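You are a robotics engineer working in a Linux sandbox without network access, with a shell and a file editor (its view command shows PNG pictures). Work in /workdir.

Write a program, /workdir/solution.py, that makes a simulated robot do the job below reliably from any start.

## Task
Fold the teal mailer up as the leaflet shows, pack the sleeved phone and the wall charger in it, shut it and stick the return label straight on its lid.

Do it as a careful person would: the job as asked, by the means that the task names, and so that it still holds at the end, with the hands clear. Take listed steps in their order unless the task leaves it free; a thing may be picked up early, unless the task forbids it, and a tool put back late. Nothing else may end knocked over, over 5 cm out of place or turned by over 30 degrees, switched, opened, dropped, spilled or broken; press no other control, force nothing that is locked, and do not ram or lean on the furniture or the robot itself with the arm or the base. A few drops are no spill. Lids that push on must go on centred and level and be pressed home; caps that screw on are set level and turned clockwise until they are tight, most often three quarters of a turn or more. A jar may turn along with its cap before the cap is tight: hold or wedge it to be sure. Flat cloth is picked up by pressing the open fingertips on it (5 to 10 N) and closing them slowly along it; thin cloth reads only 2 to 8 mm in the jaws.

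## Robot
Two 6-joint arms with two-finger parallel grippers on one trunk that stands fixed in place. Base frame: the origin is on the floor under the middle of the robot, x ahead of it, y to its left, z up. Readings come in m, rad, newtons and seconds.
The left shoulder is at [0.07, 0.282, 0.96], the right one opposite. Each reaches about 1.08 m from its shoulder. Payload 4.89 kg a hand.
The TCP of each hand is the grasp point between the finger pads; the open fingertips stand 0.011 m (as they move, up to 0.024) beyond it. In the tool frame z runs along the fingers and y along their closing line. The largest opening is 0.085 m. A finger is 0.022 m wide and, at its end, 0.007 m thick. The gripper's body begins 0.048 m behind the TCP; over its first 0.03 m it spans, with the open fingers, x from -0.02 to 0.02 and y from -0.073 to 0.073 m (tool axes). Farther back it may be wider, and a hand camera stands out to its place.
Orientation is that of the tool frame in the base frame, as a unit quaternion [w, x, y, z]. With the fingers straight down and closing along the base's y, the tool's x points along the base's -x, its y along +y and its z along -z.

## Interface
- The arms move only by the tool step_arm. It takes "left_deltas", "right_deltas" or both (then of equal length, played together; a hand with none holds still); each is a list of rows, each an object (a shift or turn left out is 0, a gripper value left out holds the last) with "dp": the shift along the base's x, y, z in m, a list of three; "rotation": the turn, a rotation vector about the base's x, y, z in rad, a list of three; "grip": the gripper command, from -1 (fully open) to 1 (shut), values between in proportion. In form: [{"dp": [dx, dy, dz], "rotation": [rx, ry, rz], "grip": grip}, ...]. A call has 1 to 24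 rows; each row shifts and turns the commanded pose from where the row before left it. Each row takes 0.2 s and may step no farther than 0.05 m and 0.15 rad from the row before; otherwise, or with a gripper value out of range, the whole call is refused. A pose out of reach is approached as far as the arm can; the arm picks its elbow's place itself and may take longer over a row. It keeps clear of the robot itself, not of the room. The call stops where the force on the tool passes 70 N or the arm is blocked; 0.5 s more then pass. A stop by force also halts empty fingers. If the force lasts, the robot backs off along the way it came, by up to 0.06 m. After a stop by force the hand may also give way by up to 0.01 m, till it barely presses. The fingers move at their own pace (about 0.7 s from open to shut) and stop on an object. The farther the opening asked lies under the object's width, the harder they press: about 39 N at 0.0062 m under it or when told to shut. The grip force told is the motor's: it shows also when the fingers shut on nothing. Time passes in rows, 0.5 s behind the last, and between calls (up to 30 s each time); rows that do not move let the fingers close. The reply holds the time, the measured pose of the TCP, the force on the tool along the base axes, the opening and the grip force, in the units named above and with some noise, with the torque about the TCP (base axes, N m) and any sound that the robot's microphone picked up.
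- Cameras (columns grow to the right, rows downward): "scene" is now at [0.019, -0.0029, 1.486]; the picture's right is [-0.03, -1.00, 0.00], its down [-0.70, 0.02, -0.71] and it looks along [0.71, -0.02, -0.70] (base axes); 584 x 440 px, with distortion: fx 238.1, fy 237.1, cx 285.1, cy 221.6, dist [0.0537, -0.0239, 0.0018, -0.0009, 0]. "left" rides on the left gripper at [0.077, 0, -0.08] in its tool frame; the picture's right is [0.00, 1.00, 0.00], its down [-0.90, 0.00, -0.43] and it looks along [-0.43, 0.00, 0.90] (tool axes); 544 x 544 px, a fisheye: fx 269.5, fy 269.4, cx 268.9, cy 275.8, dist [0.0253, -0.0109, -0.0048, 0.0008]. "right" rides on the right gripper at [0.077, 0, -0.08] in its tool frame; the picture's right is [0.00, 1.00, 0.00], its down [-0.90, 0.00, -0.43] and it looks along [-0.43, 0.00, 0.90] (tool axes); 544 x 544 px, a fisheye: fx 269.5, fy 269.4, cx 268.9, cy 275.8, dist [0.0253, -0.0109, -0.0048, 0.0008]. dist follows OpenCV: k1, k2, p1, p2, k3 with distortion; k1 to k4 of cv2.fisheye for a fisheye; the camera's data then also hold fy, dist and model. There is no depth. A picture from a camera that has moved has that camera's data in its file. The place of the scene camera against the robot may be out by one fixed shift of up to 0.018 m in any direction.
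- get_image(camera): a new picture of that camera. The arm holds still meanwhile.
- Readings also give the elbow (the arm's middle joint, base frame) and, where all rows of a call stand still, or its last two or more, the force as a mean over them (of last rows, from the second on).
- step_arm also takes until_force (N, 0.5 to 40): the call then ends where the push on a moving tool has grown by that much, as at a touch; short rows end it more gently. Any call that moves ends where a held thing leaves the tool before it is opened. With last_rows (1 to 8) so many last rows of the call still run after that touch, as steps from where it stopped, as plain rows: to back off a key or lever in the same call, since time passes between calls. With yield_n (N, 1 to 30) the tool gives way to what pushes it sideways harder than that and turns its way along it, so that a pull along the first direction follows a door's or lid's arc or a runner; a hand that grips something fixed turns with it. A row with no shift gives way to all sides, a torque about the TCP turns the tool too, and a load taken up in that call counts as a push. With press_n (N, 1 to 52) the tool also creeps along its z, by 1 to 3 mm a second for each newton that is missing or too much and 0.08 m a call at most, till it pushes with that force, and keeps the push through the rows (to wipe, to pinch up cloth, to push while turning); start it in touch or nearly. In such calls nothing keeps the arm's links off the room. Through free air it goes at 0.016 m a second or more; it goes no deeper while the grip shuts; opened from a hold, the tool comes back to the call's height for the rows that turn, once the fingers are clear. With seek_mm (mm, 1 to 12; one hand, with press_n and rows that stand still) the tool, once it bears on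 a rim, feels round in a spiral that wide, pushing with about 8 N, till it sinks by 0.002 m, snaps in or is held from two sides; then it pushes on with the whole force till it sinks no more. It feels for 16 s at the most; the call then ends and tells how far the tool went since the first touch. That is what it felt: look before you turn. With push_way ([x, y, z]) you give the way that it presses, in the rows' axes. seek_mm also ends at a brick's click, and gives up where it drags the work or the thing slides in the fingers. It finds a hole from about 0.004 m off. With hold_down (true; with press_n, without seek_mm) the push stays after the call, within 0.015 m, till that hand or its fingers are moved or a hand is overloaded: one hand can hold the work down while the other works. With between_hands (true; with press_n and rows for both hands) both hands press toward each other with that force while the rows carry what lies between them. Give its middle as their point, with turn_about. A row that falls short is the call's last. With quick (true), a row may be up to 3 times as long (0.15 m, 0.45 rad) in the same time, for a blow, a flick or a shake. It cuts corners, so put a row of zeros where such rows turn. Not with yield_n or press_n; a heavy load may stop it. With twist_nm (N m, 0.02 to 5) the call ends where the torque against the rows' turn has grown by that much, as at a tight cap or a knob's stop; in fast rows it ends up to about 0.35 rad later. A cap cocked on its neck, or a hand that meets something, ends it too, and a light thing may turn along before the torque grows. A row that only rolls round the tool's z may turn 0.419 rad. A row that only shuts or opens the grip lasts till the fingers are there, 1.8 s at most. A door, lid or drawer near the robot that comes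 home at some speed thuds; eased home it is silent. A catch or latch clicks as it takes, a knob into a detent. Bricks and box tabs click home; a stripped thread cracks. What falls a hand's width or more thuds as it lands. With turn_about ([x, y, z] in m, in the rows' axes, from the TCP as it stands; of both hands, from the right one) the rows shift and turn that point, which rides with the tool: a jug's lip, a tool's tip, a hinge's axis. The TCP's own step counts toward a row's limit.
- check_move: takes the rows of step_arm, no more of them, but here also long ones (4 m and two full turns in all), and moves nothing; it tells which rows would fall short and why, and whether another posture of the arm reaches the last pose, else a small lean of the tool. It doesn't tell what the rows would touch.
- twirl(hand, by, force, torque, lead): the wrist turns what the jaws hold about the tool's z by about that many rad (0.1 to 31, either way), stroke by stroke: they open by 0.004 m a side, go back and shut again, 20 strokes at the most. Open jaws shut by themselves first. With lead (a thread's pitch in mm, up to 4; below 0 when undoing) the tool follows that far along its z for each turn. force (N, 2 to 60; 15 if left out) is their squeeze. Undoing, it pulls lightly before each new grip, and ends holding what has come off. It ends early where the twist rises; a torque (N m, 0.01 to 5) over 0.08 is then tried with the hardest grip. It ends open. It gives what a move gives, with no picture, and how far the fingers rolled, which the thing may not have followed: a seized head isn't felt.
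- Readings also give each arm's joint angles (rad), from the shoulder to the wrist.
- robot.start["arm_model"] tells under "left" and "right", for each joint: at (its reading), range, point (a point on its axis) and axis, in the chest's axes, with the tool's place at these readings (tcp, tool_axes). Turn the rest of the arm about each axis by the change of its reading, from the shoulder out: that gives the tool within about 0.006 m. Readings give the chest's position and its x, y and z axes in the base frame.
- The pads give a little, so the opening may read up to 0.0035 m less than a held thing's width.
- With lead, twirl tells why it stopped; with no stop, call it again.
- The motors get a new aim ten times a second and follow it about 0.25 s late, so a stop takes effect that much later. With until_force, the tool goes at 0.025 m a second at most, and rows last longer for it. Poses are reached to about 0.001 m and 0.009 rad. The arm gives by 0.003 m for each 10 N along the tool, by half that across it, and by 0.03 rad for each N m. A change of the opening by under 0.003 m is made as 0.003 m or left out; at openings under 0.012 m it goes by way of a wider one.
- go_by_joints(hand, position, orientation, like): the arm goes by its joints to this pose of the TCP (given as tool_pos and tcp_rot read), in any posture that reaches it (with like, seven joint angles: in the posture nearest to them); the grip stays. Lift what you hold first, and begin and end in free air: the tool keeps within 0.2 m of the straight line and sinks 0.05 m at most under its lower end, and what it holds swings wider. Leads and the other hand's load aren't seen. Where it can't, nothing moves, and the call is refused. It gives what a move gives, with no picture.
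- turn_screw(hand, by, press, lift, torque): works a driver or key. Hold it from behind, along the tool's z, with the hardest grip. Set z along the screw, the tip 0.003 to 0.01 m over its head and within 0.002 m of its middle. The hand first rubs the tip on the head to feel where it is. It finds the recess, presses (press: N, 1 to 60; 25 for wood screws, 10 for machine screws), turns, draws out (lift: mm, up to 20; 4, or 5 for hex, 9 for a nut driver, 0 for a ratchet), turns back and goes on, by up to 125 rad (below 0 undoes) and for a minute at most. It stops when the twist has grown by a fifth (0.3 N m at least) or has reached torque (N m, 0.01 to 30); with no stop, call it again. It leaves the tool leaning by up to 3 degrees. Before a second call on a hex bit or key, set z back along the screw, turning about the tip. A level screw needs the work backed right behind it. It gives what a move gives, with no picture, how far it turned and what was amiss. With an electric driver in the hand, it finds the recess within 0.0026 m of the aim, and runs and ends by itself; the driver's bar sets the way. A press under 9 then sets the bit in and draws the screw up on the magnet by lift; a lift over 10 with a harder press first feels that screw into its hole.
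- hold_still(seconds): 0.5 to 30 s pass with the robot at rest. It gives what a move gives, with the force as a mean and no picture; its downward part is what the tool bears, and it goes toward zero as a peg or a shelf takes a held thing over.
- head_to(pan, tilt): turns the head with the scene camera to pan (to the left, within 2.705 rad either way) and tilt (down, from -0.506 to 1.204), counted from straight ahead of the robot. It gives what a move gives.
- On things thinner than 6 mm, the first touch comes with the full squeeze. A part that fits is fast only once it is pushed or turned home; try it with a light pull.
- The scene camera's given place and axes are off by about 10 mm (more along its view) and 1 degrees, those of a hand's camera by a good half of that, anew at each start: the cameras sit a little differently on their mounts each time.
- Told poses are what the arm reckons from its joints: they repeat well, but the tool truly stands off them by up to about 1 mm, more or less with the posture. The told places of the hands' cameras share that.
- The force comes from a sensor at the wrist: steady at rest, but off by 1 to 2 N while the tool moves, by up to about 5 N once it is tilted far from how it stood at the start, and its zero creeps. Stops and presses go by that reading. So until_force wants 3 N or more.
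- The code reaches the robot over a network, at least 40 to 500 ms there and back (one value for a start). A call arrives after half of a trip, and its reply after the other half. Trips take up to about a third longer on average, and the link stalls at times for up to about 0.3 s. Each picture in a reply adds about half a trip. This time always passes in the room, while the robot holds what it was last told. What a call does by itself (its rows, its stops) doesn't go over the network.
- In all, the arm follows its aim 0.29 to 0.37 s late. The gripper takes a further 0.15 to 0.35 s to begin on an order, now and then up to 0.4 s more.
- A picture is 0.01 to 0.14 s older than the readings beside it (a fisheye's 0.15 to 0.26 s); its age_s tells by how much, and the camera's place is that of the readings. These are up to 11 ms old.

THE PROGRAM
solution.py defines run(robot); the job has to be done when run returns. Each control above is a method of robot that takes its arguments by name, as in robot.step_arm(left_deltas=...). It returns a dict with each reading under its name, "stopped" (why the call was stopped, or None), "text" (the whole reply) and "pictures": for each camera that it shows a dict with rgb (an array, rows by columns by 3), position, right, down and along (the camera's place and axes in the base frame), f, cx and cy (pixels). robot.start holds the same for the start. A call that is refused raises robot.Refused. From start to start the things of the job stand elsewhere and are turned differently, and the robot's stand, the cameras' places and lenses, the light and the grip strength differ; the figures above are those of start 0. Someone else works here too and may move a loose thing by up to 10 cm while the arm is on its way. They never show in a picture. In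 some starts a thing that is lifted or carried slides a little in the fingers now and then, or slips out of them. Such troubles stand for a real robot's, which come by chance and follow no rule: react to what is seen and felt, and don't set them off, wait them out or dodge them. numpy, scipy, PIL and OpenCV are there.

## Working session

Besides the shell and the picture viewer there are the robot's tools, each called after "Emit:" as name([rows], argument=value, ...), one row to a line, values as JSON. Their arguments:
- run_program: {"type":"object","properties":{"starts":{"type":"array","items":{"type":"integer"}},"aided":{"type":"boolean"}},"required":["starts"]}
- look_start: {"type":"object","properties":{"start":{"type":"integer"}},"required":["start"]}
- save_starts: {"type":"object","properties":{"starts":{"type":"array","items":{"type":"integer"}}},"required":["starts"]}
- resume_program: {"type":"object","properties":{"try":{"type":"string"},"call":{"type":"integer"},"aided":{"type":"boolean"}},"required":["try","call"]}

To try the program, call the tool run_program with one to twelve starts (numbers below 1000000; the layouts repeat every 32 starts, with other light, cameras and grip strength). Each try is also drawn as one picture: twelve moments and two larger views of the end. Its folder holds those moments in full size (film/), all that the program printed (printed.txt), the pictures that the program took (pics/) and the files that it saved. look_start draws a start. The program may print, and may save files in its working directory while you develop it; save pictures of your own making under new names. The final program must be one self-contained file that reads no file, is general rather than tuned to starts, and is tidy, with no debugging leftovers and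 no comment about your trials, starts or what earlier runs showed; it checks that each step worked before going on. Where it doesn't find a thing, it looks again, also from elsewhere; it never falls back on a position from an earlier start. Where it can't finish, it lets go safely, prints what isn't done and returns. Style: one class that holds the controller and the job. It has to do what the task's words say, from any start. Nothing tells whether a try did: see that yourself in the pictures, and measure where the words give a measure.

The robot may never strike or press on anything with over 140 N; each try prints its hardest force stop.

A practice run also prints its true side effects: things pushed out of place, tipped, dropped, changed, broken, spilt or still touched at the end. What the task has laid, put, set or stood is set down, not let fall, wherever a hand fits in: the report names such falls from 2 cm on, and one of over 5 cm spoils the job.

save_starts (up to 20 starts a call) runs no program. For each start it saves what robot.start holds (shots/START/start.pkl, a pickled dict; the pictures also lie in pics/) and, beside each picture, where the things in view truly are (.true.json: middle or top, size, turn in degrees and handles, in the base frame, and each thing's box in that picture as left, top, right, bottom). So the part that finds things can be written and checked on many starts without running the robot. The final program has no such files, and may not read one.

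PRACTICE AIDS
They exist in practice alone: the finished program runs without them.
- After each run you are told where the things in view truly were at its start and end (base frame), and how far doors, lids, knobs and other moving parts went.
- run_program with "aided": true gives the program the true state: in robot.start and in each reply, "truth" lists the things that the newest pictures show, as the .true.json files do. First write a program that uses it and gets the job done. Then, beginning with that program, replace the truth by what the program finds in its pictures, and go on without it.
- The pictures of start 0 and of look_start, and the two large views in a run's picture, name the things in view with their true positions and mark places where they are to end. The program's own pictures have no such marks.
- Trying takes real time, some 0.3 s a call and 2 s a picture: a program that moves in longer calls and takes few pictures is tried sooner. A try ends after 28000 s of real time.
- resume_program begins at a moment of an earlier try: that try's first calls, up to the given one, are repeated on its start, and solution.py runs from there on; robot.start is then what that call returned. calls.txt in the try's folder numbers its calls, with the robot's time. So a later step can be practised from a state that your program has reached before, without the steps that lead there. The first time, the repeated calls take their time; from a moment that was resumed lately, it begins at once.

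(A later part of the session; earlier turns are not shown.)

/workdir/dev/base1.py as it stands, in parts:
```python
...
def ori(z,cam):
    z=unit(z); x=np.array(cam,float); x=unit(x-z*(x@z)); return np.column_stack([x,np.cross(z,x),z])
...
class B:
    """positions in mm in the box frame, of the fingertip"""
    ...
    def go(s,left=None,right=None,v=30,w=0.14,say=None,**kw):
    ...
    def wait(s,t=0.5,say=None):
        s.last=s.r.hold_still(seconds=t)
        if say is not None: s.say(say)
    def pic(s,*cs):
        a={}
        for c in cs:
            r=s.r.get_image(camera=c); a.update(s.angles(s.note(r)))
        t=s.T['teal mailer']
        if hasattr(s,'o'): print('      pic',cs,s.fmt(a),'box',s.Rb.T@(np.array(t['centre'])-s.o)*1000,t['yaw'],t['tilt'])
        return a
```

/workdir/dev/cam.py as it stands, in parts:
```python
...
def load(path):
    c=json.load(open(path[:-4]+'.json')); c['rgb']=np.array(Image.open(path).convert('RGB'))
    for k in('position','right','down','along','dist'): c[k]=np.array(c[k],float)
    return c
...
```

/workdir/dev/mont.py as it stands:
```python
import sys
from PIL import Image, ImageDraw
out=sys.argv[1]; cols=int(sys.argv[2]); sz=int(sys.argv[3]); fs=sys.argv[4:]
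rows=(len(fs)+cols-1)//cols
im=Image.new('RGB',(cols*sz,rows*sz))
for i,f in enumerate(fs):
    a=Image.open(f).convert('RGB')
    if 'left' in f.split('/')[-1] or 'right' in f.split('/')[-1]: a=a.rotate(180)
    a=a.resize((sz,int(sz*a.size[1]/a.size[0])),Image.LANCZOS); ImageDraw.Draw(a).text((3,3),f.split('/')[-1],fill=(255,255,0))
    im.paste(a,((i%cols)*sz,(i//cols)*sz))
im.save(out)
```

```bash
cd /workdir; ls; cat dev/base1.py; cat dev/kin.py; cat dev/cam.py
```

```text
dev
pics
runs
shots
solution.py
start0
v
import numpy as np, json, time
from scipy.spatial.transform import Rotation as Rot
def R_of(q): return Rot.from_quat([q[1],q[2],q[3],q[0]]).as_matrix()
def rv(v): return Rot.from_rotvec(v).as_matrix()
def Rz(a): return rv([0,0,np.radians(a)])
def Ry(a): return rv([0,np.radians(a),0])
def Rx(a): return rv([np.radians(a),0,0])
def unit(v): v=np.array(v,float); return v/np.linalg.norm(v)
def ori(z,cam):
    z=unit(z); x=np.array(cam,float); x=unit(x-z*(x@z)); return np.column_stack([x,np.cross(z,x),z])
def tipoff(w): return 0.011+np.sqrt(0.0575**2-(w/2-0.0055)**2)-0.044
def gcmd(w): return float(np.clip(1-2*w/0.085,-1,1))
H=('left','right')
np.set_printoptions(precision=1,suppress=True,linewidth=200)
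SHORT={'front wall':'F','back wall':'B','lid':'Lid','tuck flap':'Tuck'}
for s_,S_ in (('left','l'),('right','r')):
    for a_,b_ in (('front ear','FE'),('back ear','BE'),('outer wall','O'),('wall top','T'),('inner wall','I'),('lid wing','W')): SHORT[s_+' '+a_]=S_+b_
class B:
    """positions in mm in the box frame, of the fingertip"""
    def __init__(s,robot):
        s.r=robot; s.last=robot.start
        if 'left_tool_pos' not in s.last: s.last=robot.hold_still(seconds=0.5)
        s.p={};s.R={};s.w={}
        for h in H: s.sync(h); s.w[h]=s.last[h+'_opening']
        s.T={}; s.note(robot.start); s.note(s.last)
        if 'teal mailer' not in s.T: s.pic('scene')
        s.frame()
    def frame(s):
        t=s.T['teal mailer']; s.o=np.array([t['centre'][0],t['centre'][1],0.74]); s.Rb=Rz(t['yaw'])
    def note(s,r):
        t=r.get('truth')
        if t is None: return {}
        t=t['things'] if isinstance(t,dict) else t
        d={x['name']:x for x in t}; s.T.update(d); return d
    def angles(s,d): return {SHORT[n[12:]]:round(t['now'],1) for n,t in sorted(d.items()) if n[12:] in SHORT}
    def fmt(s,a): return ' '.join(f'{k}={v}' for k,v in a.items() if abs(v)>0.25)
    def sync(s,h):
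        s.p[h]=np.array(s.last[h+'_tool_pos']); s.R[h]=R_of(s.last[h+'_tcp_rot'])
    def tip(s,h):
        R=R_of(s.last[h+'_tcp_rot']); return s.Rb.T@(np.array(s.last[h+'_tool_pos'])+R[:,2]*tipoff(s.last[h+'_opening'])-s.o)*1000
    def ctip(s,h): return s.Rb.T@(s.p[h]+s.R[h][:,2]*tipoff(s.w[h])-s.o)*1000
    def force(s,h): return s.Rb.T@np.array(s.last[h+'_contact_force'])
    def rows(s,h,way,v,w):
        out=[];p0=s.p[h]+s.R[h][:,2]*tipoff(s.w[h]);R0=s.R[h];pp=s.p[h];RR=R0;w0=s.w[h]
        for wp in way:
            p=p0 if wp[0] is None else s.o+s.Rb@np.array(wp[0],float)/1000
            R=R0 if len(wp)<2 or wp[1] is None else s.Rb@wp[1]
            w1=w0 if len(wp)<3 or wp[2] is None else wp[2]/1000
            r=Rot.from_matrix(R@R0.T).as_rotvec()
            n=max(1,int(np.ceil(max(np.linalg.norm(p-p0)/(v/1000),np.linalg.norm(r)/w)-1e-6)))
            for i in range(1,n+1):
                Ri=rv(r*i/n)@R0; wi=w0+(w1-w0)*i/n; pi=p0+(p-p0)*i/n-Ri[:,2]*tipoff(wi)
                row=dict(dp=list(pi-pp),rotation=list(Rot.from_matrix(Ri@RR.T).as_rotvec()))
                if w1!=w0: row['grip']=gcmd(wi)
                out.append((row,pi,Ri,wi)); pp,RR=pi,Ri
            p0,R0,w0=p,R,w1
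        return out
    def go(s,left=None,right=None,v=30,w=0.14,say=None,**kw):
        rs={h:s.rows(h,way if isinstance(way,list) else [way],v,w) for h,way in (('left',left),('right',right)) if way is not None}
        n=max(len(x) for x in rs.values())
        for h in rs: rs[h]+=[({},)+rs[h][-1][1:]]*(n-len(rs[h]))
        if 'push_way' in kw: kw['push_way']=list(s.Rb@unit(kw['push_way']))
        for i in range(0,n,24):
            s.last=s.r.step_arm(**{h+'_deltas':[x[0] for x in rs[h][i:i+24]] for h in rs},**kw)
            extra=[l for l in s.last['text'].split('\n') if not l.startswith(('left_','right_','clock','chest','head pan','left joints','right joints'))]
            if extra: print('   >>',' | '.join(e[:130] for e in extra))
            for h in rs:
                _,s.p[h],s.R[h],s.w[h]=rs[h][min(i+23,n-1)]
                if s.last['stopped'] or kw or np.linalg.norm(s.p[h]-s.last[h+'_tool_pos'])>0.006:
                    if not kw and not s.last['stopped']: print('   >> short',h,(s.p[h]-s.last[h+'_tool_pos'])*1000)
                    s.sync(h)
            if s.last['stopped']: break
        if say is not None: s.say(say)
        return s.last
    def say(s,t=''):
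        print('%6.1f'%s.last['clock'],t,' '.join(f"{h[0]}:{s.tip(h)} F{s.force(h)} w{s.last[h+'_opening']*1000:.1f}" for h in H),s.fmt(s.angles(s.note(s.last))))
    def wait(s,t=0.5,say=None):
        s.last=s.r.hold_still(seconds=t)
        if say is not None: s.say(say)
    def pic(s,*cs):
        a={}
        for c in cs:
            r=s.r.get_image(camera=c); a.update(s.angles(s.note(r)))
        t=s.T['teal mailer']
        if hasattr(s,'o'): print('      pic',cs,s.fmt(a),'box',s.Rb.T@(np.array(t['centre'])-s.o)*1000,t['yaw'],t['tilt'])
        return a
import numpy as np
from scipy.spatial.transform import Rotation as Rot
A2,A3,D4,D5,D6=0.425,0.392,0.134,0.1,0.242
def rv(v): return Rot.from_rotvec(v).as_matrix()
def ik(h,p,R):
    """joint angles (6) in the start's posture, stretch of the arm (1 = straight), key points"""
    s=1 if h=='left' else -1
    base=np.array([0.06,0.42*s,0.96]); w=p-R[:,2]*D6; d=w-base
    r=np.hypot(d[0],d[1]); head=np.arctan2(d[1],d[0])+s*np.arcsin(min(1,D4/r))
    f=np.array([np.cos(head),np.sin(head),0]); l=np.array([-f[1],f[0],0]); up=np.array([0,0,1.])
    z=R[:,2]; a=np.cross(z,l); a/=np.linalg.norm(a)     # wrist-2 axis: forward when the tool points down
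    tilt=np.arctan2(-a[2],a@f)
    w1=w-a*D5; u=(w1-base)@f; v=w1[2]-0.96; L=np.hypot(u,v)
    c=np.clip((L*L-A2*A2-A3*A3)/(2*A2*A3),-1,1); q4=np.arccos(c)
    q2=np.arctan2(u,v)-np.arctan2(A3*np.sin(q4),A2+A3*c)
    q5=q2+q4-tilt; q6=np.arccos(np.clip(-s*(z@l),-1,1))
    x=-R[:,0]; q7=-s*np.arctan2(x@np.cross(-z,a),x@a)*-1
    elbow=base+f*A2*np.sin(q2)+up*A2*np.cos(q2)
    pts=dict(base=base,elbow=elbow,w1=w1+l*s*0.127,w1b=w1,w2=w,flange=w+z*0.1,l=l*s)
    return np.array([-s*head,q2,q4,q5,q6,q7]),L/(A2+A3),pts
if __name__=='__main__':
    import pickle
    for k in (0,3,8):
        d=pickle.load(open(f'/workdir/shots/{k}/start.pkl','rb'))
        for h in('left','right'):
            q=d[h+'_tcp_rot'];R=Rot.from_quat([q[1],q[2],q[3],q[0]]).as_matrix()
            j,L,pts=ik(h,np.array(d[h+'_tool_pos']),R); print(h,j.round(3),d[h+'_joint angles'],pts['elbow'].round(3),d[h+'_elbow'],pts['w1'].round(3),d['arm_model'][h]['point'][4])
import numpy as np, json, cv2
from PIL import Image
def load(path):
    c=json.load(open(path[:-4]+'.json')); c['rgb']=np.array(Image.open(path).convert('RGB'))
    for k in('position','right','down','along','dist'): c[k]=np.array(c[k],float)
    return c
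def project(c,P):
    d=np.asarray(P,float)-c['position']
    x=d@c['right'];y=d@c['down'];z=d@c['along']; k=c['dist']
    if c['model']=='fisheye':
        r=np.hypot(x,y)+1e-12; t=np.arctan2(r,z); t2=t*t
        s=t*(1+t2*(k[0]+t2*(k[1]+t2*(k[2]+t2*k[3]))))/r
        u,v=x*s,y*s
        u=np.where(t>1.3,1e3,u)
    else:
        z=np.maximum(z,1e-3);x=x/z;y=y/z;r2=x*x+y*y;s=1+r2*(k[0]+r2*(k[1]+r2*k[4]))
        u=x*s+2*k[2]*x*y+k[3]*(r2+2*x*x); v=y*s+k[2]*(r2+2*y*y)+2*k[3]*x*y
        u=np.where(r2>3,1e3,u)
    return np.stack([c['f']*u+c['cx'],c['fy']*v+c['cy']],-1)
def ray(c,uv):
    uv=np.asarray(uv,float); u=(uv[...,0]-c['cx'])/c['f']; v=(uv[...,1]-c['cy'])/c['fy']; k=c['dist']
    if c['model']=='fisheye':
        rd=np.hypot(u,v)+1e-12; t=rd.copy()
        for i in range(10):
            t2=t*t; t=rd/(1+t2*(k[0]+t2*(k[1]+t2*(k[2]+t2*k[3]))))
        x,y,z=u/rd*np.sin(t),v/rd*np.sin(t),np.cos(t)
    else:
        x,y=u.copy(),v.copy()
        for i in range(10):
            r2=x*x+y*y;s=1+r2*(k[0]+r2*(k[1]+r2*k[4]))
            x,y=(u-2*k[2]*x*y-k[3]*(r2+2*x*x))/s,(v-k[2]*(r2+2*y*y)-2*k[3]*x*y)/s
        z=np.ones_like(x)
    d=x[...,None]*c['right']+y[...,None]*c['down']+z[...,None]*c['along']
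    return d/np.linalg.norm(d,axis=-1,keepdims=True)
def onplane(c,uv,z):
    d=ray(c,uv); return c['position']+d*((z-c['position'][2])/d[...,2])[...,None]
def rect(c,o,ex,ey,xr,yr,res):
    xs=np.arange(xr[0],xr[1],res); ys=np.arange(yr[1],yr[0],-res)
    X,Y=np.meshgrid(xs,ys); P=np.array(o)+X[...,None]*np.array(ex)+Y[...,None]*np.array(ey)
    uv=project(c,P).astype(np.float32)
    return cv2.remap(c['rgb'],uv[...,0],uv[...,1],cv2.INTER_CUBIC)
def tri(obs):
    A=np.zeros((3,3));b=np.zeros(3)
    for c,uv in obs:
        d=ray(c,np.array(uv,float));M=np.eye(3)-np.outer(d,d);A+=M;b+=M@c['position']
    return np.linalg.solve(A,b)
```

View /workdir/start0/pics/000_scene.png

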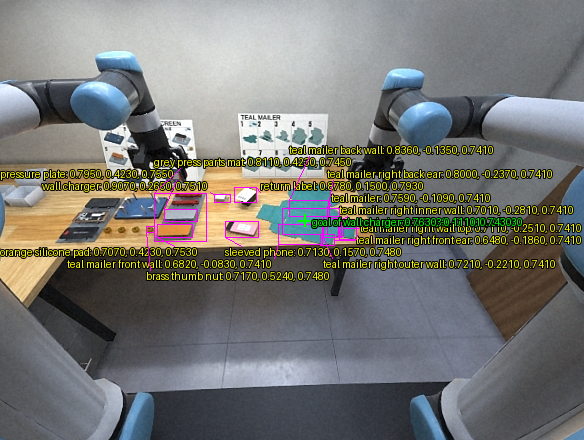

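```bash
cd /workdir; ls -t v | head -50; ls runs; cat solution.py | tail -40; cat runs/018_start0/printed.txt | tail -30; cat runs/018_start0/calls.txt | cut -c1-150
```

```text
a.png
b.png
mosaic.npy
003_start0
004_start0
005_start0
006_start0
007_start0
008_start0
009_start0
010_start0
011_start0
012_start0
013_start0
014_start0
015_start0
016_start0
017_start0
018_start0
        for h in rs: rs[h]+=[({},)+rs[h][-1][1:]]*(n-len(rs[h]))
        if 'push_way' in kw: kw['push_way']=list(s.Rb@unit(kw['push_way']))
        for i in range(0,n,24):
            s.last=s.r.step_arm(**{h+'_deltas':[x[0] for x in rs[h][i:i+24]] for h in rs},**kw)
            extra=[l for l in s.last['text'].split('\n') if not l.startswith(('left_','right_','clock','chest','head pan','left joints','right joints'))]
            if extra: print('   >>',' | '.join(e[:130] for e in extra))
            for h in rs:
                _,s.p[h],s.R[h],s.w[h]=rs[h][min(i+23,n-1)]
                if s.last['stopped'] or kw or np.linalg.norm(s.p[h]-s.last[h+'_tool_pos'])>0.006:
                    if not kw and not s.last['stopped']: print('   >> short',h,(s.p[h]-s.last[h+'_tool_pos'])*1000)
                    s.sync(h)
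            if s.last['stopped']: break
        if say is not None: s.say(say)
        return s.last
    def say(s,t=''):
        print('%6.1f'%s.last['clock'],t,' '.join(f"{h[0]}:{s.tip(h)} F{s.force(h)} w{s.last[h+'_opening']*1000:.1f}" for h in H),s.fmt(s.angles(s.note(s.last))))
    def wait(s,t=0.5,say=None):
        s.last=s.r.hold_still(seconds=t)
        if say is not None: s.say(say)
    def pic(s,*cs):
        a={}
        for c in cs:
            r=s.r.get_image(camera=c); a.update(s.angles(s.note(r)))
        t=s.T['teal mailer']
        if hasattr(s,'o'): print('      pic',cs,s.fmt(a),'box',s.Rb.T@(np.array(t['centre'])-s.o)*1000,t['yaw'],t['tilt'])
        return a
def run(robot):
    b=B(robot); Z=[(None,)]*2
    RR=ori([0,0,-1],[0,-1,0])
    b.go(right=[(b.tip('right')+[0,0,8],),((0,0,10),RR,85),((0,0,1),)],v=15)
    tgt=b.Rb.T@(np.array([0.69,-0.12,0.74])-b.o)*1000
    b.go(right=[(tgt+[0,0,1],Rz(13)@RR)],v=4,press_n=20,say='drag')
    b.pic('right'); b.frame()
    RL=ori([0.55,0.1,-1],[-1,0,0]); RW=ori([0,0.75,-0.66],[0,-1,0]); X=50
    b.go(right=[((0,0,60),),((X,-135,40),RW,0),((X,-135,-20),)],left=[((-300,0,250),),((-200,25,200),RL,0),((-100,25,200),),((-30,25,100),RL,0),((-30,25,12),)],v=45)
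    b.go(left=[((-30,25,3),)],right=[((X,-95,-20),)],v=15,say='in')
    b.go(right=[((X,-85,-10),)]+Z,v=8,say='up')
    b.go(right=[((X,-85,0),)]+Z,v=8,say='up')
    b.go(right=[((X,-85,12),)]+Z,v=8,say='up')
    b.go(right=[((X,-135,12),)]+Z,v=12,say='free')
  10.0 drag l:[-406.8 -173.1  304.8] F[-0.   0.1 -0.1] w85.1 r:[ 15.6 -22.5   1.2] F[-3.   6.4 17.1] w88.2 
      pic ('right',)  box [ 10.9 -16.    1. ] -100.0 0
   >> short right [4.2 1.8 9.7]
   >> short right [4.2 1.7 9.7]
  18.6 in l:[-30.   26.4   7.8] F[1.6 1.9 8.8] w0.0 r:[ 50.2 -95.6 -20. ] F[ 0.8 -3.2 -0.7] w0.0 F=5.1
  20.1 up l:[-30.   27.7   9.5] F[ 2.2  4.7 10.3] w0.0 r:[ 50.3 -86.  -10.3] F[ 1.1 -3.5 -0.2] w0.0 B=3.2 F=9.7 lO=0.5
  21.6 up l:[-30.3  27.5  10.7] F[ 0.4  4.1 13.2] w0.0 r:[ 50.1 -85.3   0.1] F[-1.2 -0.2 -4.2] w0.0 B=6.0 F=11.4 lO=1.3
  23.2 up l:[-30.7  27.9  11.7] F[ 0.4  3.6 15.5] w0.0 r:[ 50.1 -85.5  11.3] F[-0.7  0.1 -4.1] w0.0 B=8.5 F=13.6 lO=1.7
  25.3 free l:[-30.9  25.6   7.8] F[-1.4 -0.7  9.6] w0.0 r:[  50.4 -135.2   12.5] F[-0.3  1.3 -0.6] w0.0 lO=0.6
1 2.8 s step_arm
2 4.2 s step_arm
3 6.1 s step_arm
4 7.7 s step_arm
5 10.0 s step_arm
6 10.1 s get_image
7 15.7 s step_arm
8 17.0 s step_arm
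9 18.6 s step_arm
10 20.1 s step_arm
11 21.6 s step_arm
12 23.2 s step_arm
13 25.3 s step_arm
```

```bash
cd /workdir; ls pics runs/004_start0 runs/004_start0/pics runs/003_start0/pics runs/018_start0/film; python3 -c "
import numpy as np
a=np.load('v/mosaic.npy'); print(a.shape,a.dtype)"; python3 -c "
import json
d=json.load(open('shots/0/pics/000_scene.true.json'))
t=d['things'] if isinstance(d,dict) else d
for x in t: print(x)
" | cut -c1-400 | head -60
```

```text
pics:

runs/003_start0/pics:
000_left.json
000_left.png
000_right.json
000_right.png
000_scene.json
000_scene.png
002_right.json
002_right.png
005_right.json
005_right.png
007_right.json
007_right.png
009_right.json
009_right.png
011_right.json
011_right.png
014_right.json
014_right.png
016_right.json
016_right.png
018_right.json
018_right.png

runs/004_start0:
calls.txt
film
film.png
pics
printed.txt
solution.py

runs/004_start0/pics:
000_left.json
000_left.png
000_right.json
000_right.png
000_scene.json
000_scene.png
005_right.json
005_right.png
007_right.json
007_right.png
009_right.json
009_right.png
011_right.json
011_right.png
014_right.json
014_right.png
016_right.json
016_right.png
020_right.json
020_right.png
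022_right.json
022_right.png
024_right.json
024_right.png
027_right.json
027_right.png
029_right.json
029_right.png
031_right.json
031_right.png
033_right.json
033_right.png
036_right.json
036_right.png
040_left.json
040_left.png
042_left.json
042_left.png
044_left.json
044_left.png
047_left.json
047_left.png
049_left.json
049_left.png
053_left.json
053_left.png

runs/018_start0/film:
00_0s.png
01_0s.png
02_6s.png
03_6s.png
04_6s.png
05_16s.png
06_16s.png
07_22s.png
08_22s.png
09_22s.png
10_25s.png
11_25s.png
(1000, 1150, 3) uint8
{'name': 'teal mailer', 'centre': [0.759, -0.109, 0.741], 'size': [0.176, 0.105, 0.003], 'yaw': -109.0, 'tilt': 0, 'foot_top_z': [0.74, 0.743], 'box': [282, 208, 327, 234]}
{'name': 'sleeved phone', 'centre': [0.713, 0.157, 0.748], 'size': [0.126, 0.059, 0.017], 'yaw': 75.0, 'tilt': 0, 'foot_top_z': [0.74, 0.757], 'box': [225, 221, 258, 237]}
{'name': 'teal mailer inside', 'top': [0.763, -0.111, 0.743], 'size': [0.132, 0.078], 'yaw': -109.0}
{'name': 'wall charger', 'centre': [0.907, 0.265, 0.751], 'size': [0.064, 0.036, 0.022], 'yaw': -97.0, 'tilt': 0, 'foot_top_z': [0.74, 0.762], 'box': [214, 194, 230, 202]}
{'name': 'return label', 'centre': [0.878, 0.15, 0.793], 'size': [0.06, 0.085, 0.0], 'yaw': -120.0, 'tilt': 0, 'foot_top_z': [0.792, 0.793], 'box': [234, 187, 256, 202]}
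{'name': 'teal mailer right front ear', 'centre': [0.648, -0.186, 0.741], 'handles': [[0.647, -0.204, 0.741]], 'moves': 'turns', 'axis': [-0.95, 0.32, 0.0], 'pivot': [0.654, -0.163, 0.741], 'now': -0.0, 'shut_open': [90.0, 0.0], 'box': [320, 234, 334, 245]}
{'name': 'teal mailer right inner wall', 'centre': [0.701, -0.281, 0.741], 'handles': [[0.694, -0.301, 0.741]], 'moves': 'turns', 'axis': [-0.95, 0.32, 0.0], 'pivot': [0.71, -0.254, 0.741], 'now': 0.0, 'shut_open': [90.0, 0.0], 'box': [339, 220, 356, 239]}
{'name': 'teal mailer right wall top', 'centre': [0.711, -0.251, 0.741], 'moves': 'turns', 'axis': [-0.95, 0.32, 0.0], 'pivot': [0.712, -0.248, 0.741], 'now': 0.0, 'shut_open': [90.0, 0.0], 'box': [338, 219, 343, 236]}
{'name': 'teal mailer right outer wall', 'centre': [0.721, -0.221, 0.741], 'moves': 'turns', 'axis': [-0.95, 0.32, 0.0], 'pivot': [0.731, -0.193, 0.741], 'now': -0.0, 'shut_open': [90.0, 0.0], 'box': [323, 216, 341, 237]}
{'name': 'orange silicone pad', 'centre': [0.707, 0.423, 0.753], 'size': [0.124, 0.058, 0.006], 'yaw': -90.0, 'tilt': 0, 'foot_top_z': [0.75, 0.756], 'box': [157, 224, 192, 237]}
{'name': 'teal mailer right back ear', 'centre': [0.8, -0.237, 0.741], 'handles': [[0.791, -0.252, 0.741]], 'moves': 'turns', 'axis': [-0.95, 0.32, 0.0], 'pivot': [0.81, -0.216, 0.741], 'now': 0.0, 'shut_open': [90.0, 0.0], 'box': [327, 208, 339, 218]}
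{'name': 'teal mailer front wall', 'centre': [0.682, -0.083, 0.741], 'moves': 'turns', 'axis': [0.32, 0.95, 0.0], 'pivot': [0.709, -0.092, 0.741], 'now': 0.0, 'shut_open': [90.0, 0.0], 'box': [278, 224, 322, 244]}
{'name': 'pressure plate', 'centre': [0.795, 0.423, 0.755], 'size': [0.124, 0.058, 0.01], 'yaw': -90.0, 'tilt': 0, 'foot_top_z': [0.75, 0.76], 'box': [164, 209, 197, 221]}
{'name': 'grey press parts mat', 'centre': [0.811, 0.423, 0.745], 'size': [0.144, 0.292, 0.01], 'yaw': -90.0, 'tilt': 0, 'foot_top_z': [0.74, 0.75], 'box': [154, 193, 206, 241]}
{'name': 'brass thumb nut', 'centre': [0.717, 0.524, 0.748], 'size': [0.026, 0.026, 0.016], 'yaw': -90.0, 'tilt': 0, 'foot_top_z': [0.74, 0.756], 'box': [146, 226, 154, 232]}
{'name': 'teal mailer back wall', 'centre': [0.836, -0.135, 0.741], 'moves': 'turns', 'axis': [-0.32, -0.95, 0.0], 'pivot': [0.809, -0.126, 0.741], 'now': -0.0, 'shut_open': [90.0, 0.0], 'box': [289, 200, 329, 216]}
```

```bash
cd /workdir; python3 -c "
import numpy as np
from PIL import Image
a=np.load('v/mosaic.npy'); Image.fromarray(a).save('v/mosaic.png')"; python3 dev/mont.py v/a.png 3 500 runs/004_start0/pics/0{22,24,27,29,31,33}_right.png
```

```text
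(no output)
```

View /workdir/v/mosaic.png

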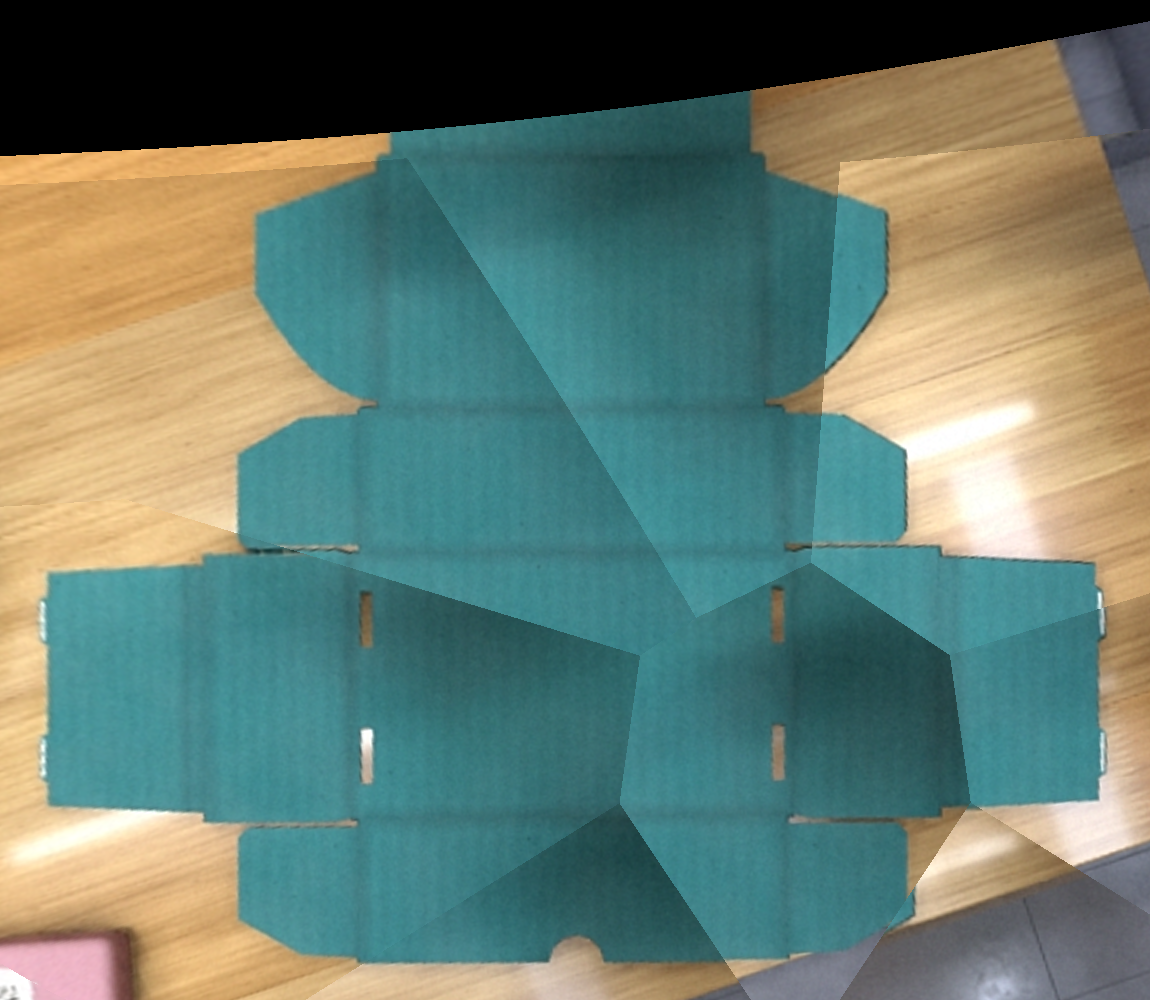

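View /workdir/v/a.png

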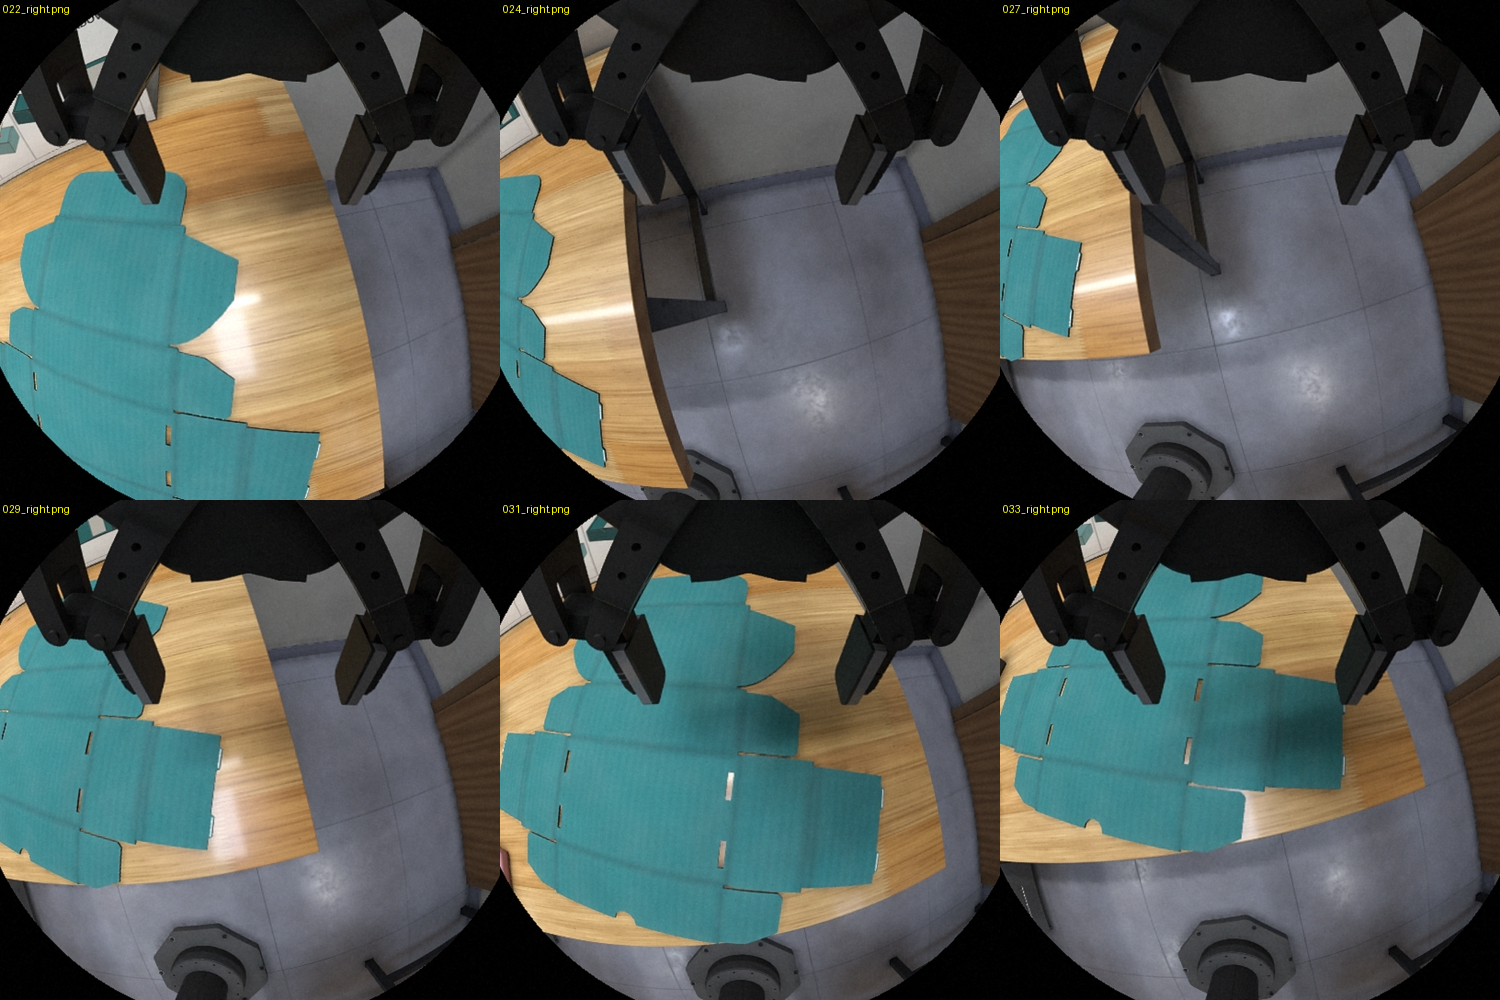

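```bash
cd /workdir; cat dev/base1.py > solution.py; cat >> solution.py <<'EOF'
def run(robot):
    b=B(robot); Z=[(None,)]*2
    RL=ori([0.55,-0.2,-1],[-1,0,0]); RW=ori([0,0.75,-0.66],[0,-1,0]); X=50
    b.go(right=[((0,0,60),),((X,-135,40),RW,0),((X,-135,-20),)],left=[((-300,0,250),),((-200,25,200),RL,0),((-100,0,200),),((-30,-20,100),RL,0),((-30,-20,12),)],v=45)
    b.go(left=[((-30,-20,3),),((-28,-20,-6),)],right=[((X,-95,-20),)],v=15,say='in')
    def arc(t,r=45):
        a=np.radians(t); d=np.array([-np.cos(a),np.sin(a)]); n=np.array([-np.sin(a),-np.cos(a)])
        q=np.array([-52.5,1.5])+d*r+n*(1.5+(11 if t<41 else 11*np.cos(np.radians(t-41)) ))
        return ((X,q[0],q[1]),)
    for t in (10,20,30): b.go(right=[arc(t)]+Z,v=10,say='t%d'%t)
    b.go(right=[((X,-125,10),)]+Z,v=12,say='free')
    b.go(right=[((X,-125,-20),),((X,-95,-20),),arc(10),arc(30)]+Z,v=15,say='t30')
    for t in (45,60): b.go(right=[arc(t)]+Z,v=10,say='t%d'%t)
    b.go(right=[arc(45)]+Z,v=10,say='t45')
    b.go(right=[arc(30)]+Z,v=10,say='t30')
    b.go(right=[arc(10)]+Z,v=10,say='t10')
    b.go(right=[arc(30),arc(45),arc(60)]+Z,v=12,say='t60')
    for t in (75,90,105): b.go(right=[arc(t)]+Z,v=10,say='t%d'%t)
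    b.wait(2,say='held')
    for t in (90,75,60,45,30): b.go(right=[arc(t)]+Z,v=10,say='t%d'%t)
    b.wait(2,say='rest')
    b.pic('right')
EOF
```

```text
(no output)
```

Emit:
resume_program(try="018_start0", call=6, aided=true)

```text
start 0: the program ran to its end; ended at 56 s after 25 calls; force stops 0; side effects: rp box is still touched; picture: runs/019_start0/film.png
truly, at the start (base frame, m): teal mailer middle [0.759, -0.109, 0.741], turned -109.0 degrees; sleeved phone middle [0.713, 0.157, 0.748], turned 75.0 degrees; teal mailer inside top [0.763, -0.111, 0.743], turned -109.0 degrees; wall charger middle [0.907, 0.265, 0.751], turned -97.0 degrees; return label middle [0.878, 0.15, 0.793], turned -120.0 degrees; teal mailer right front ear middle [0.648, -0.186, 0.741], turned to -0.0 degrees (shut 90.0, open 0.0); teal mailer right inner wall middle [0.701, -0.281, 0.741], turned to 0.0 degrees (shut 90.0, open 0.0); teal mailer right wall top middle [0.711, -0.251, 0.741], turned to 0.0 degrees (shut 90.0, open 0.0); teal mailer right outer wall middle [0.721, -0.221, 0.741], turned to -0.0 degrees (shut 90.0, open 0.0); orange silicone pad middle [0.707, 0.423, 0.753], turned -90.0 degrees; teal mailer right back ear middle [0.8, -0.237, 0.741], turned to 0.0 degrees (shut 90.0, open 0.0); teal mailer front wall middle [0.682, -0.083, 0.741], turned to 0.0 degrees (shut 90.0, open 0.0); pressure plate middle [0.795, 0.423, 0.755], turned -90.0 degrees; grey press parts mat middle [0.811, 0.423, 0.745], turned -90.0 degrees; brass thumb nut middle [0.717, 0.524, 0.748], turned -90.0 degrees; teal mailer back wall middle [0.836, -0.135, 0.741], turned to -0.0 degrees (shut 90.0, open 0.0)
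truly, at the end (base frame, m): teal mailer middle [0.705, -0.116, 0.741], turned -97.0 degrees; sleeved phone middle [0.695, 0.163, 0.748], turned 54.0 degrees; teal mailer inside top [0.709, -0.117, 0.743], turned -97.0 degrees; wall charger middle [0.907, 0.265, 0.751], turned -97.0 degrees; return label middle [0.878, 0.15, 0.793], turned -120.0 degrees; teal mailer front wall middle [0.635, -0.108, 0.764], turned to 52.2 degrees (shut 90.0, open 0.0); teal mailer left outer wall middle [0.719, 0.0, 0.742], turned to 0.0 degrees (shut 90.0, open 0.0); teal mailer right front ear middle [0.623, -0.215, 0.763], turned to 0.0 degrees (shut 90.0, open 0.0); teal mailer left front ear middle [0.649, -0.001, 0.763], turned to 0.0 degrees (shut 90.0, open 0.0); teal mailer back wall middle [0.786, -0.126, 0.742], turned to 0.0 degrees (shut 90.0, open 0.0); teal mailer left wall top middle [0.723, 0.032, 0.742], turned to 0.1 degrees (shut 90.0, open 0.0); teal mailer left back ear middle [0.797, -0.019, 0.742], turned to 0.1 degrees (shut 90.0, open 0.0); teal mailer left inner wall middle [0.727, 0.064, 0.742], turned to 0.1 degrees (shut 90.0, open 0.0); teal mailer right outer wall middle [0.691, -0.233, 0.742], turned to 0.0 degrees (shut 90.0, open 0.0); teal mailer right wall top middle [0.687, -0.265, 0.742], turned to 0.0 degrees (shut 90.0, open 0.0); teal mailer right back ear middle [0.772, -0.233, 0.742], turned to 0.0 degrees (shut 90.0, open 0.0)
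truly, parts that move: teal mailer right front ear turns from 90 (shut) to 0 (open) degrees: -0 at the start, -0 to -0 on the way, 0 at the end; teal mailer right inner wall turns from 90 (shut) to 0 (open) degrees: 0 at the start, 0 to 0 on the way, -0 at the end; teal mailer right wall top turns from 90 (shut) to 0 (open) degrees: 0 at the start, 0 to 0 on the way, 0 at the end; teal mailer right outer wall turns from 90 (shut) to 0 (open) degrees: -0 at the start, -0 to -0 on the way, 0 at the end; teal mailer right back ear turns from 90 (shut) to 0 (open) degrees: 0 at the start, 0 to 0 on the way, 0 at the end; teal mailer front wall turns from 90 (shut) to 0 (open) degrees: 0 at the start, 0 to 94.9 on the way, 52.2 at the end; teal mailer back wall turns from 90 (shut) to 0 (open) degrees: -0 at the start, -0 to -0 on the way, 0 at the end; teal mailer left outer wall turns from 90 (shut) to 0 (open) degrees: -0 at the start, -0 to 0.1 on the way, 0 at the end
t right [3.7 1.6 9.3]
   >> short left [ -2.1  -0.7 -13.4]
  18.1 in l:[-29.1 -17.9   7.4] F[-4.5 -4.3 29.3] w0.0 r:[ 50.1 -97.  -20. ] F[-0.9 -3.1 -0.6] w0.0 F=5.8
  20.6 t10 l:[-29.1 -17.8   7.4] F[-3.1 -4.5 30.1] w0.0 r:[  50.4 -100.1   -2.7] F[-0.5 -1.4 -3.7] w0.0 F=18.2
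  22.0 t20 l:[-29.1 -17.8   7.4] F[-3.1 -4.4 30. ] w0.0 r:[ 50.1 -99.7   5. ] F[-0.7 -0.3 -3.9] w0.0 F=24.6
  23.3 t30 l:[-29.1 -17.8   7.4] F[-2.9 -4.5 30.2] w0.0 r:[ 50.  -98.3  13. ] F[-0.7 -0.5 -4.8] w0.0 F=31.4
  25.1 free l:[-29.  -17.8   7.4] F[-2.9 -4.3 30. ] w0.0 r:[  49.5 -125.2    9.9] F[-0.7  1.2 -0.4] w0.0 F=11.6
  27.8 t30 l:[-29.  -17.7   7.4] F[-2.8 -4.4 30.2] w0.0 r:[ 49.6 -98.5  13.2] F[-0.6  0.1 -3.9] w0.0 F=31.5
  29.3 t45 l:[-29.  -17.7   7.4] F[-2.8 -4.3 29.8] w0.0 r:[ 50.  -93.6  23.9] F[-0.5 -0.1 -6.1] w0.0 F=43.1
  30.9 t60 l:[-29.  -17.7   7.4] F[-2.6 -4.  30. ] w0.0 r:[ 49.9 -86.1  34.1] F[-0.6 -0.9 -4.3] w0.0 F=57.7
  32.4 t45 l:[-28.9 -17.7   7.4] F[-2.7 -3.8 30.1] w0.0 r:[ 49.6 -93.8  24.4] F[-0.8 -0.6 -1.4] w0.0 F=43.3
  34.0 t30 l:[-28.9 -17.6   7.4] F[-2.5 -3.9 29.6] w0.0 r:[ 50.  -98.   12.5] F[-0.9  0.4 -0.5] w0.0 F=31.4
  35.5 t10 l:[-28.9 -17.6   7.4] F[-2.5 -3.7 29.6] w0.0 r:[ 49.8 -99.1  -3.2] F[-1.   0.6  0.3] w0.0 F=26.8
  37.9 t60 l:[-28.9 -17.6   7.4] F[-2.4 -3.6 29.6] w0.0 r:[ 49.8 -85.7  34.2] F[ 0.4 -1.  -3.3] w0.0 F=57.9
  39.4 t75 l:[-28.9 -17.6   7.4] F[-2.1 -3.3 29.5] w0.0 r:[ 49.8 -75.4  41.9] F[-1.2 -2.9 -3.9] w0.0 F=72.3
  41.0 t90 l:[-28.8 -17.4   7.4] F[-2.3 -3.2 29.6] w0.0 r:[ 49.7 -62.   46.9] F[-0.4 -1.7 -2.5] w0.0 F=87.4
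  42.5 t105 l:[-29.3 -15.7   7.4] F[-2.6  3.2 27.6] w0.0 r:[ 49.5 -48.6  48. ] F[ 0.6 -6.5 -0.2] w0.0 F=94.9
  45.1 held l:[-29.3 -15.8   7.4] F[-2.5  3.5 27.6] w0.0 r:[ 49.6 -48.3  48. ] F[ 0.8 -6.1 -0.1] w0.0 F=94.9
  46.6 t90 l:[-29.3 -15.7   7.4] F[-2.8  2.5 28.5] w0.0 r:[ 50.  -61.4  46.4] F[-1.  -0.8 -0.1] w0.0 F=81.4
  48.2 t75 l:[-29.2 -15.7   7.4] F[-2.7  2.2 28.4] w0.0 r:[ 49.9 -74.7  41.5] F[-1.3 -0.  -0.8] w0.0 F=66.4
  49.7 t60 l:[-29.2 -15.7   7.4] F[-2.6  2.3 28.2] w0.0 r:[ 50.  -85.4  34.3] F[-1.   1.5 -0.4] w0.0 F=52.7
  51.3 t45 l:[-29.2 -15.8   7.4] F[-2.5  2.4 28.6] w0.0 r:[ 50.1 -93.2  24.1] F[-1.3  1.   0. ] w0.0 F=52.2
  52.8 t30 l:[-29.2 -15.7   7.3] F[-2.5  2.2 28.4] w0.0 r:[ 49.7 -98.2  12.6] F[-0.   0.8 -0.3] w0.0 F=52.2
  55.4 rest l:[-29.2 -15.8   7.4] F[-2.6  2.1 28.6] w0.0 r:[ 49.6 -98.1  12.7] F[-0.3  1.1 -0.2] w0.0 F=52.2
      pic ('right',) F=52.2 box [-0.9  4.9  1. ] -97.0 0
```

```bash
cd /workdir; cat dev/base1.py > solution.py; cat >> solution.py <<'EOF'
def run(robot):
    b=B(robot); Z=[(None,)]*2
    X=20
    b.go(left=[((-30,-20,20),),((-30,38,20),),((-30,38,3),),((-28,38,-4),)],v=15,say='in')
    def arc(t,r=45):
        a=np.radians(t); d=np.array([-np.cos(a),np.sin(a)]); n=np.array([-np.sin(a),-np.cos(a)])
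        q=np.array([-52.5,1.5])+d*r+n*(1.5+11*abs(np.cos(np.radians(t-41-0))) if t<100 else 1.5+11*abs(np.cos(np.radians(t-41))))
        return ((X,q[0],q[1]),)
    def sweep(a,c): return [arc(t) for t in np.linspace(a,c,int(abs(c-a)/12)+2)[1:]]
    b.go(right=[arc(30)]+sweep(30,90)+Z,v=12,say='t90')
    b.go(right=sweep(90,120)+Z,v=12,say='t120')
    b.go(right=sweep(120,55)+Z,v=12,say='free')
    b.go(right=sweep(55,135)+Z,v=12,say='t135')
    b.go(right=sweep(135,65)+Z,v=12,say='free')
    b.go(right=sweep(65,148)+Z,v=12,say='t148')
    b.go(right=sweep(148,75)+Z,v=12,say='free')
    b.wait(5,say='rest')
    b.pic('right','left')
EOF
```

```text
(no output)
```

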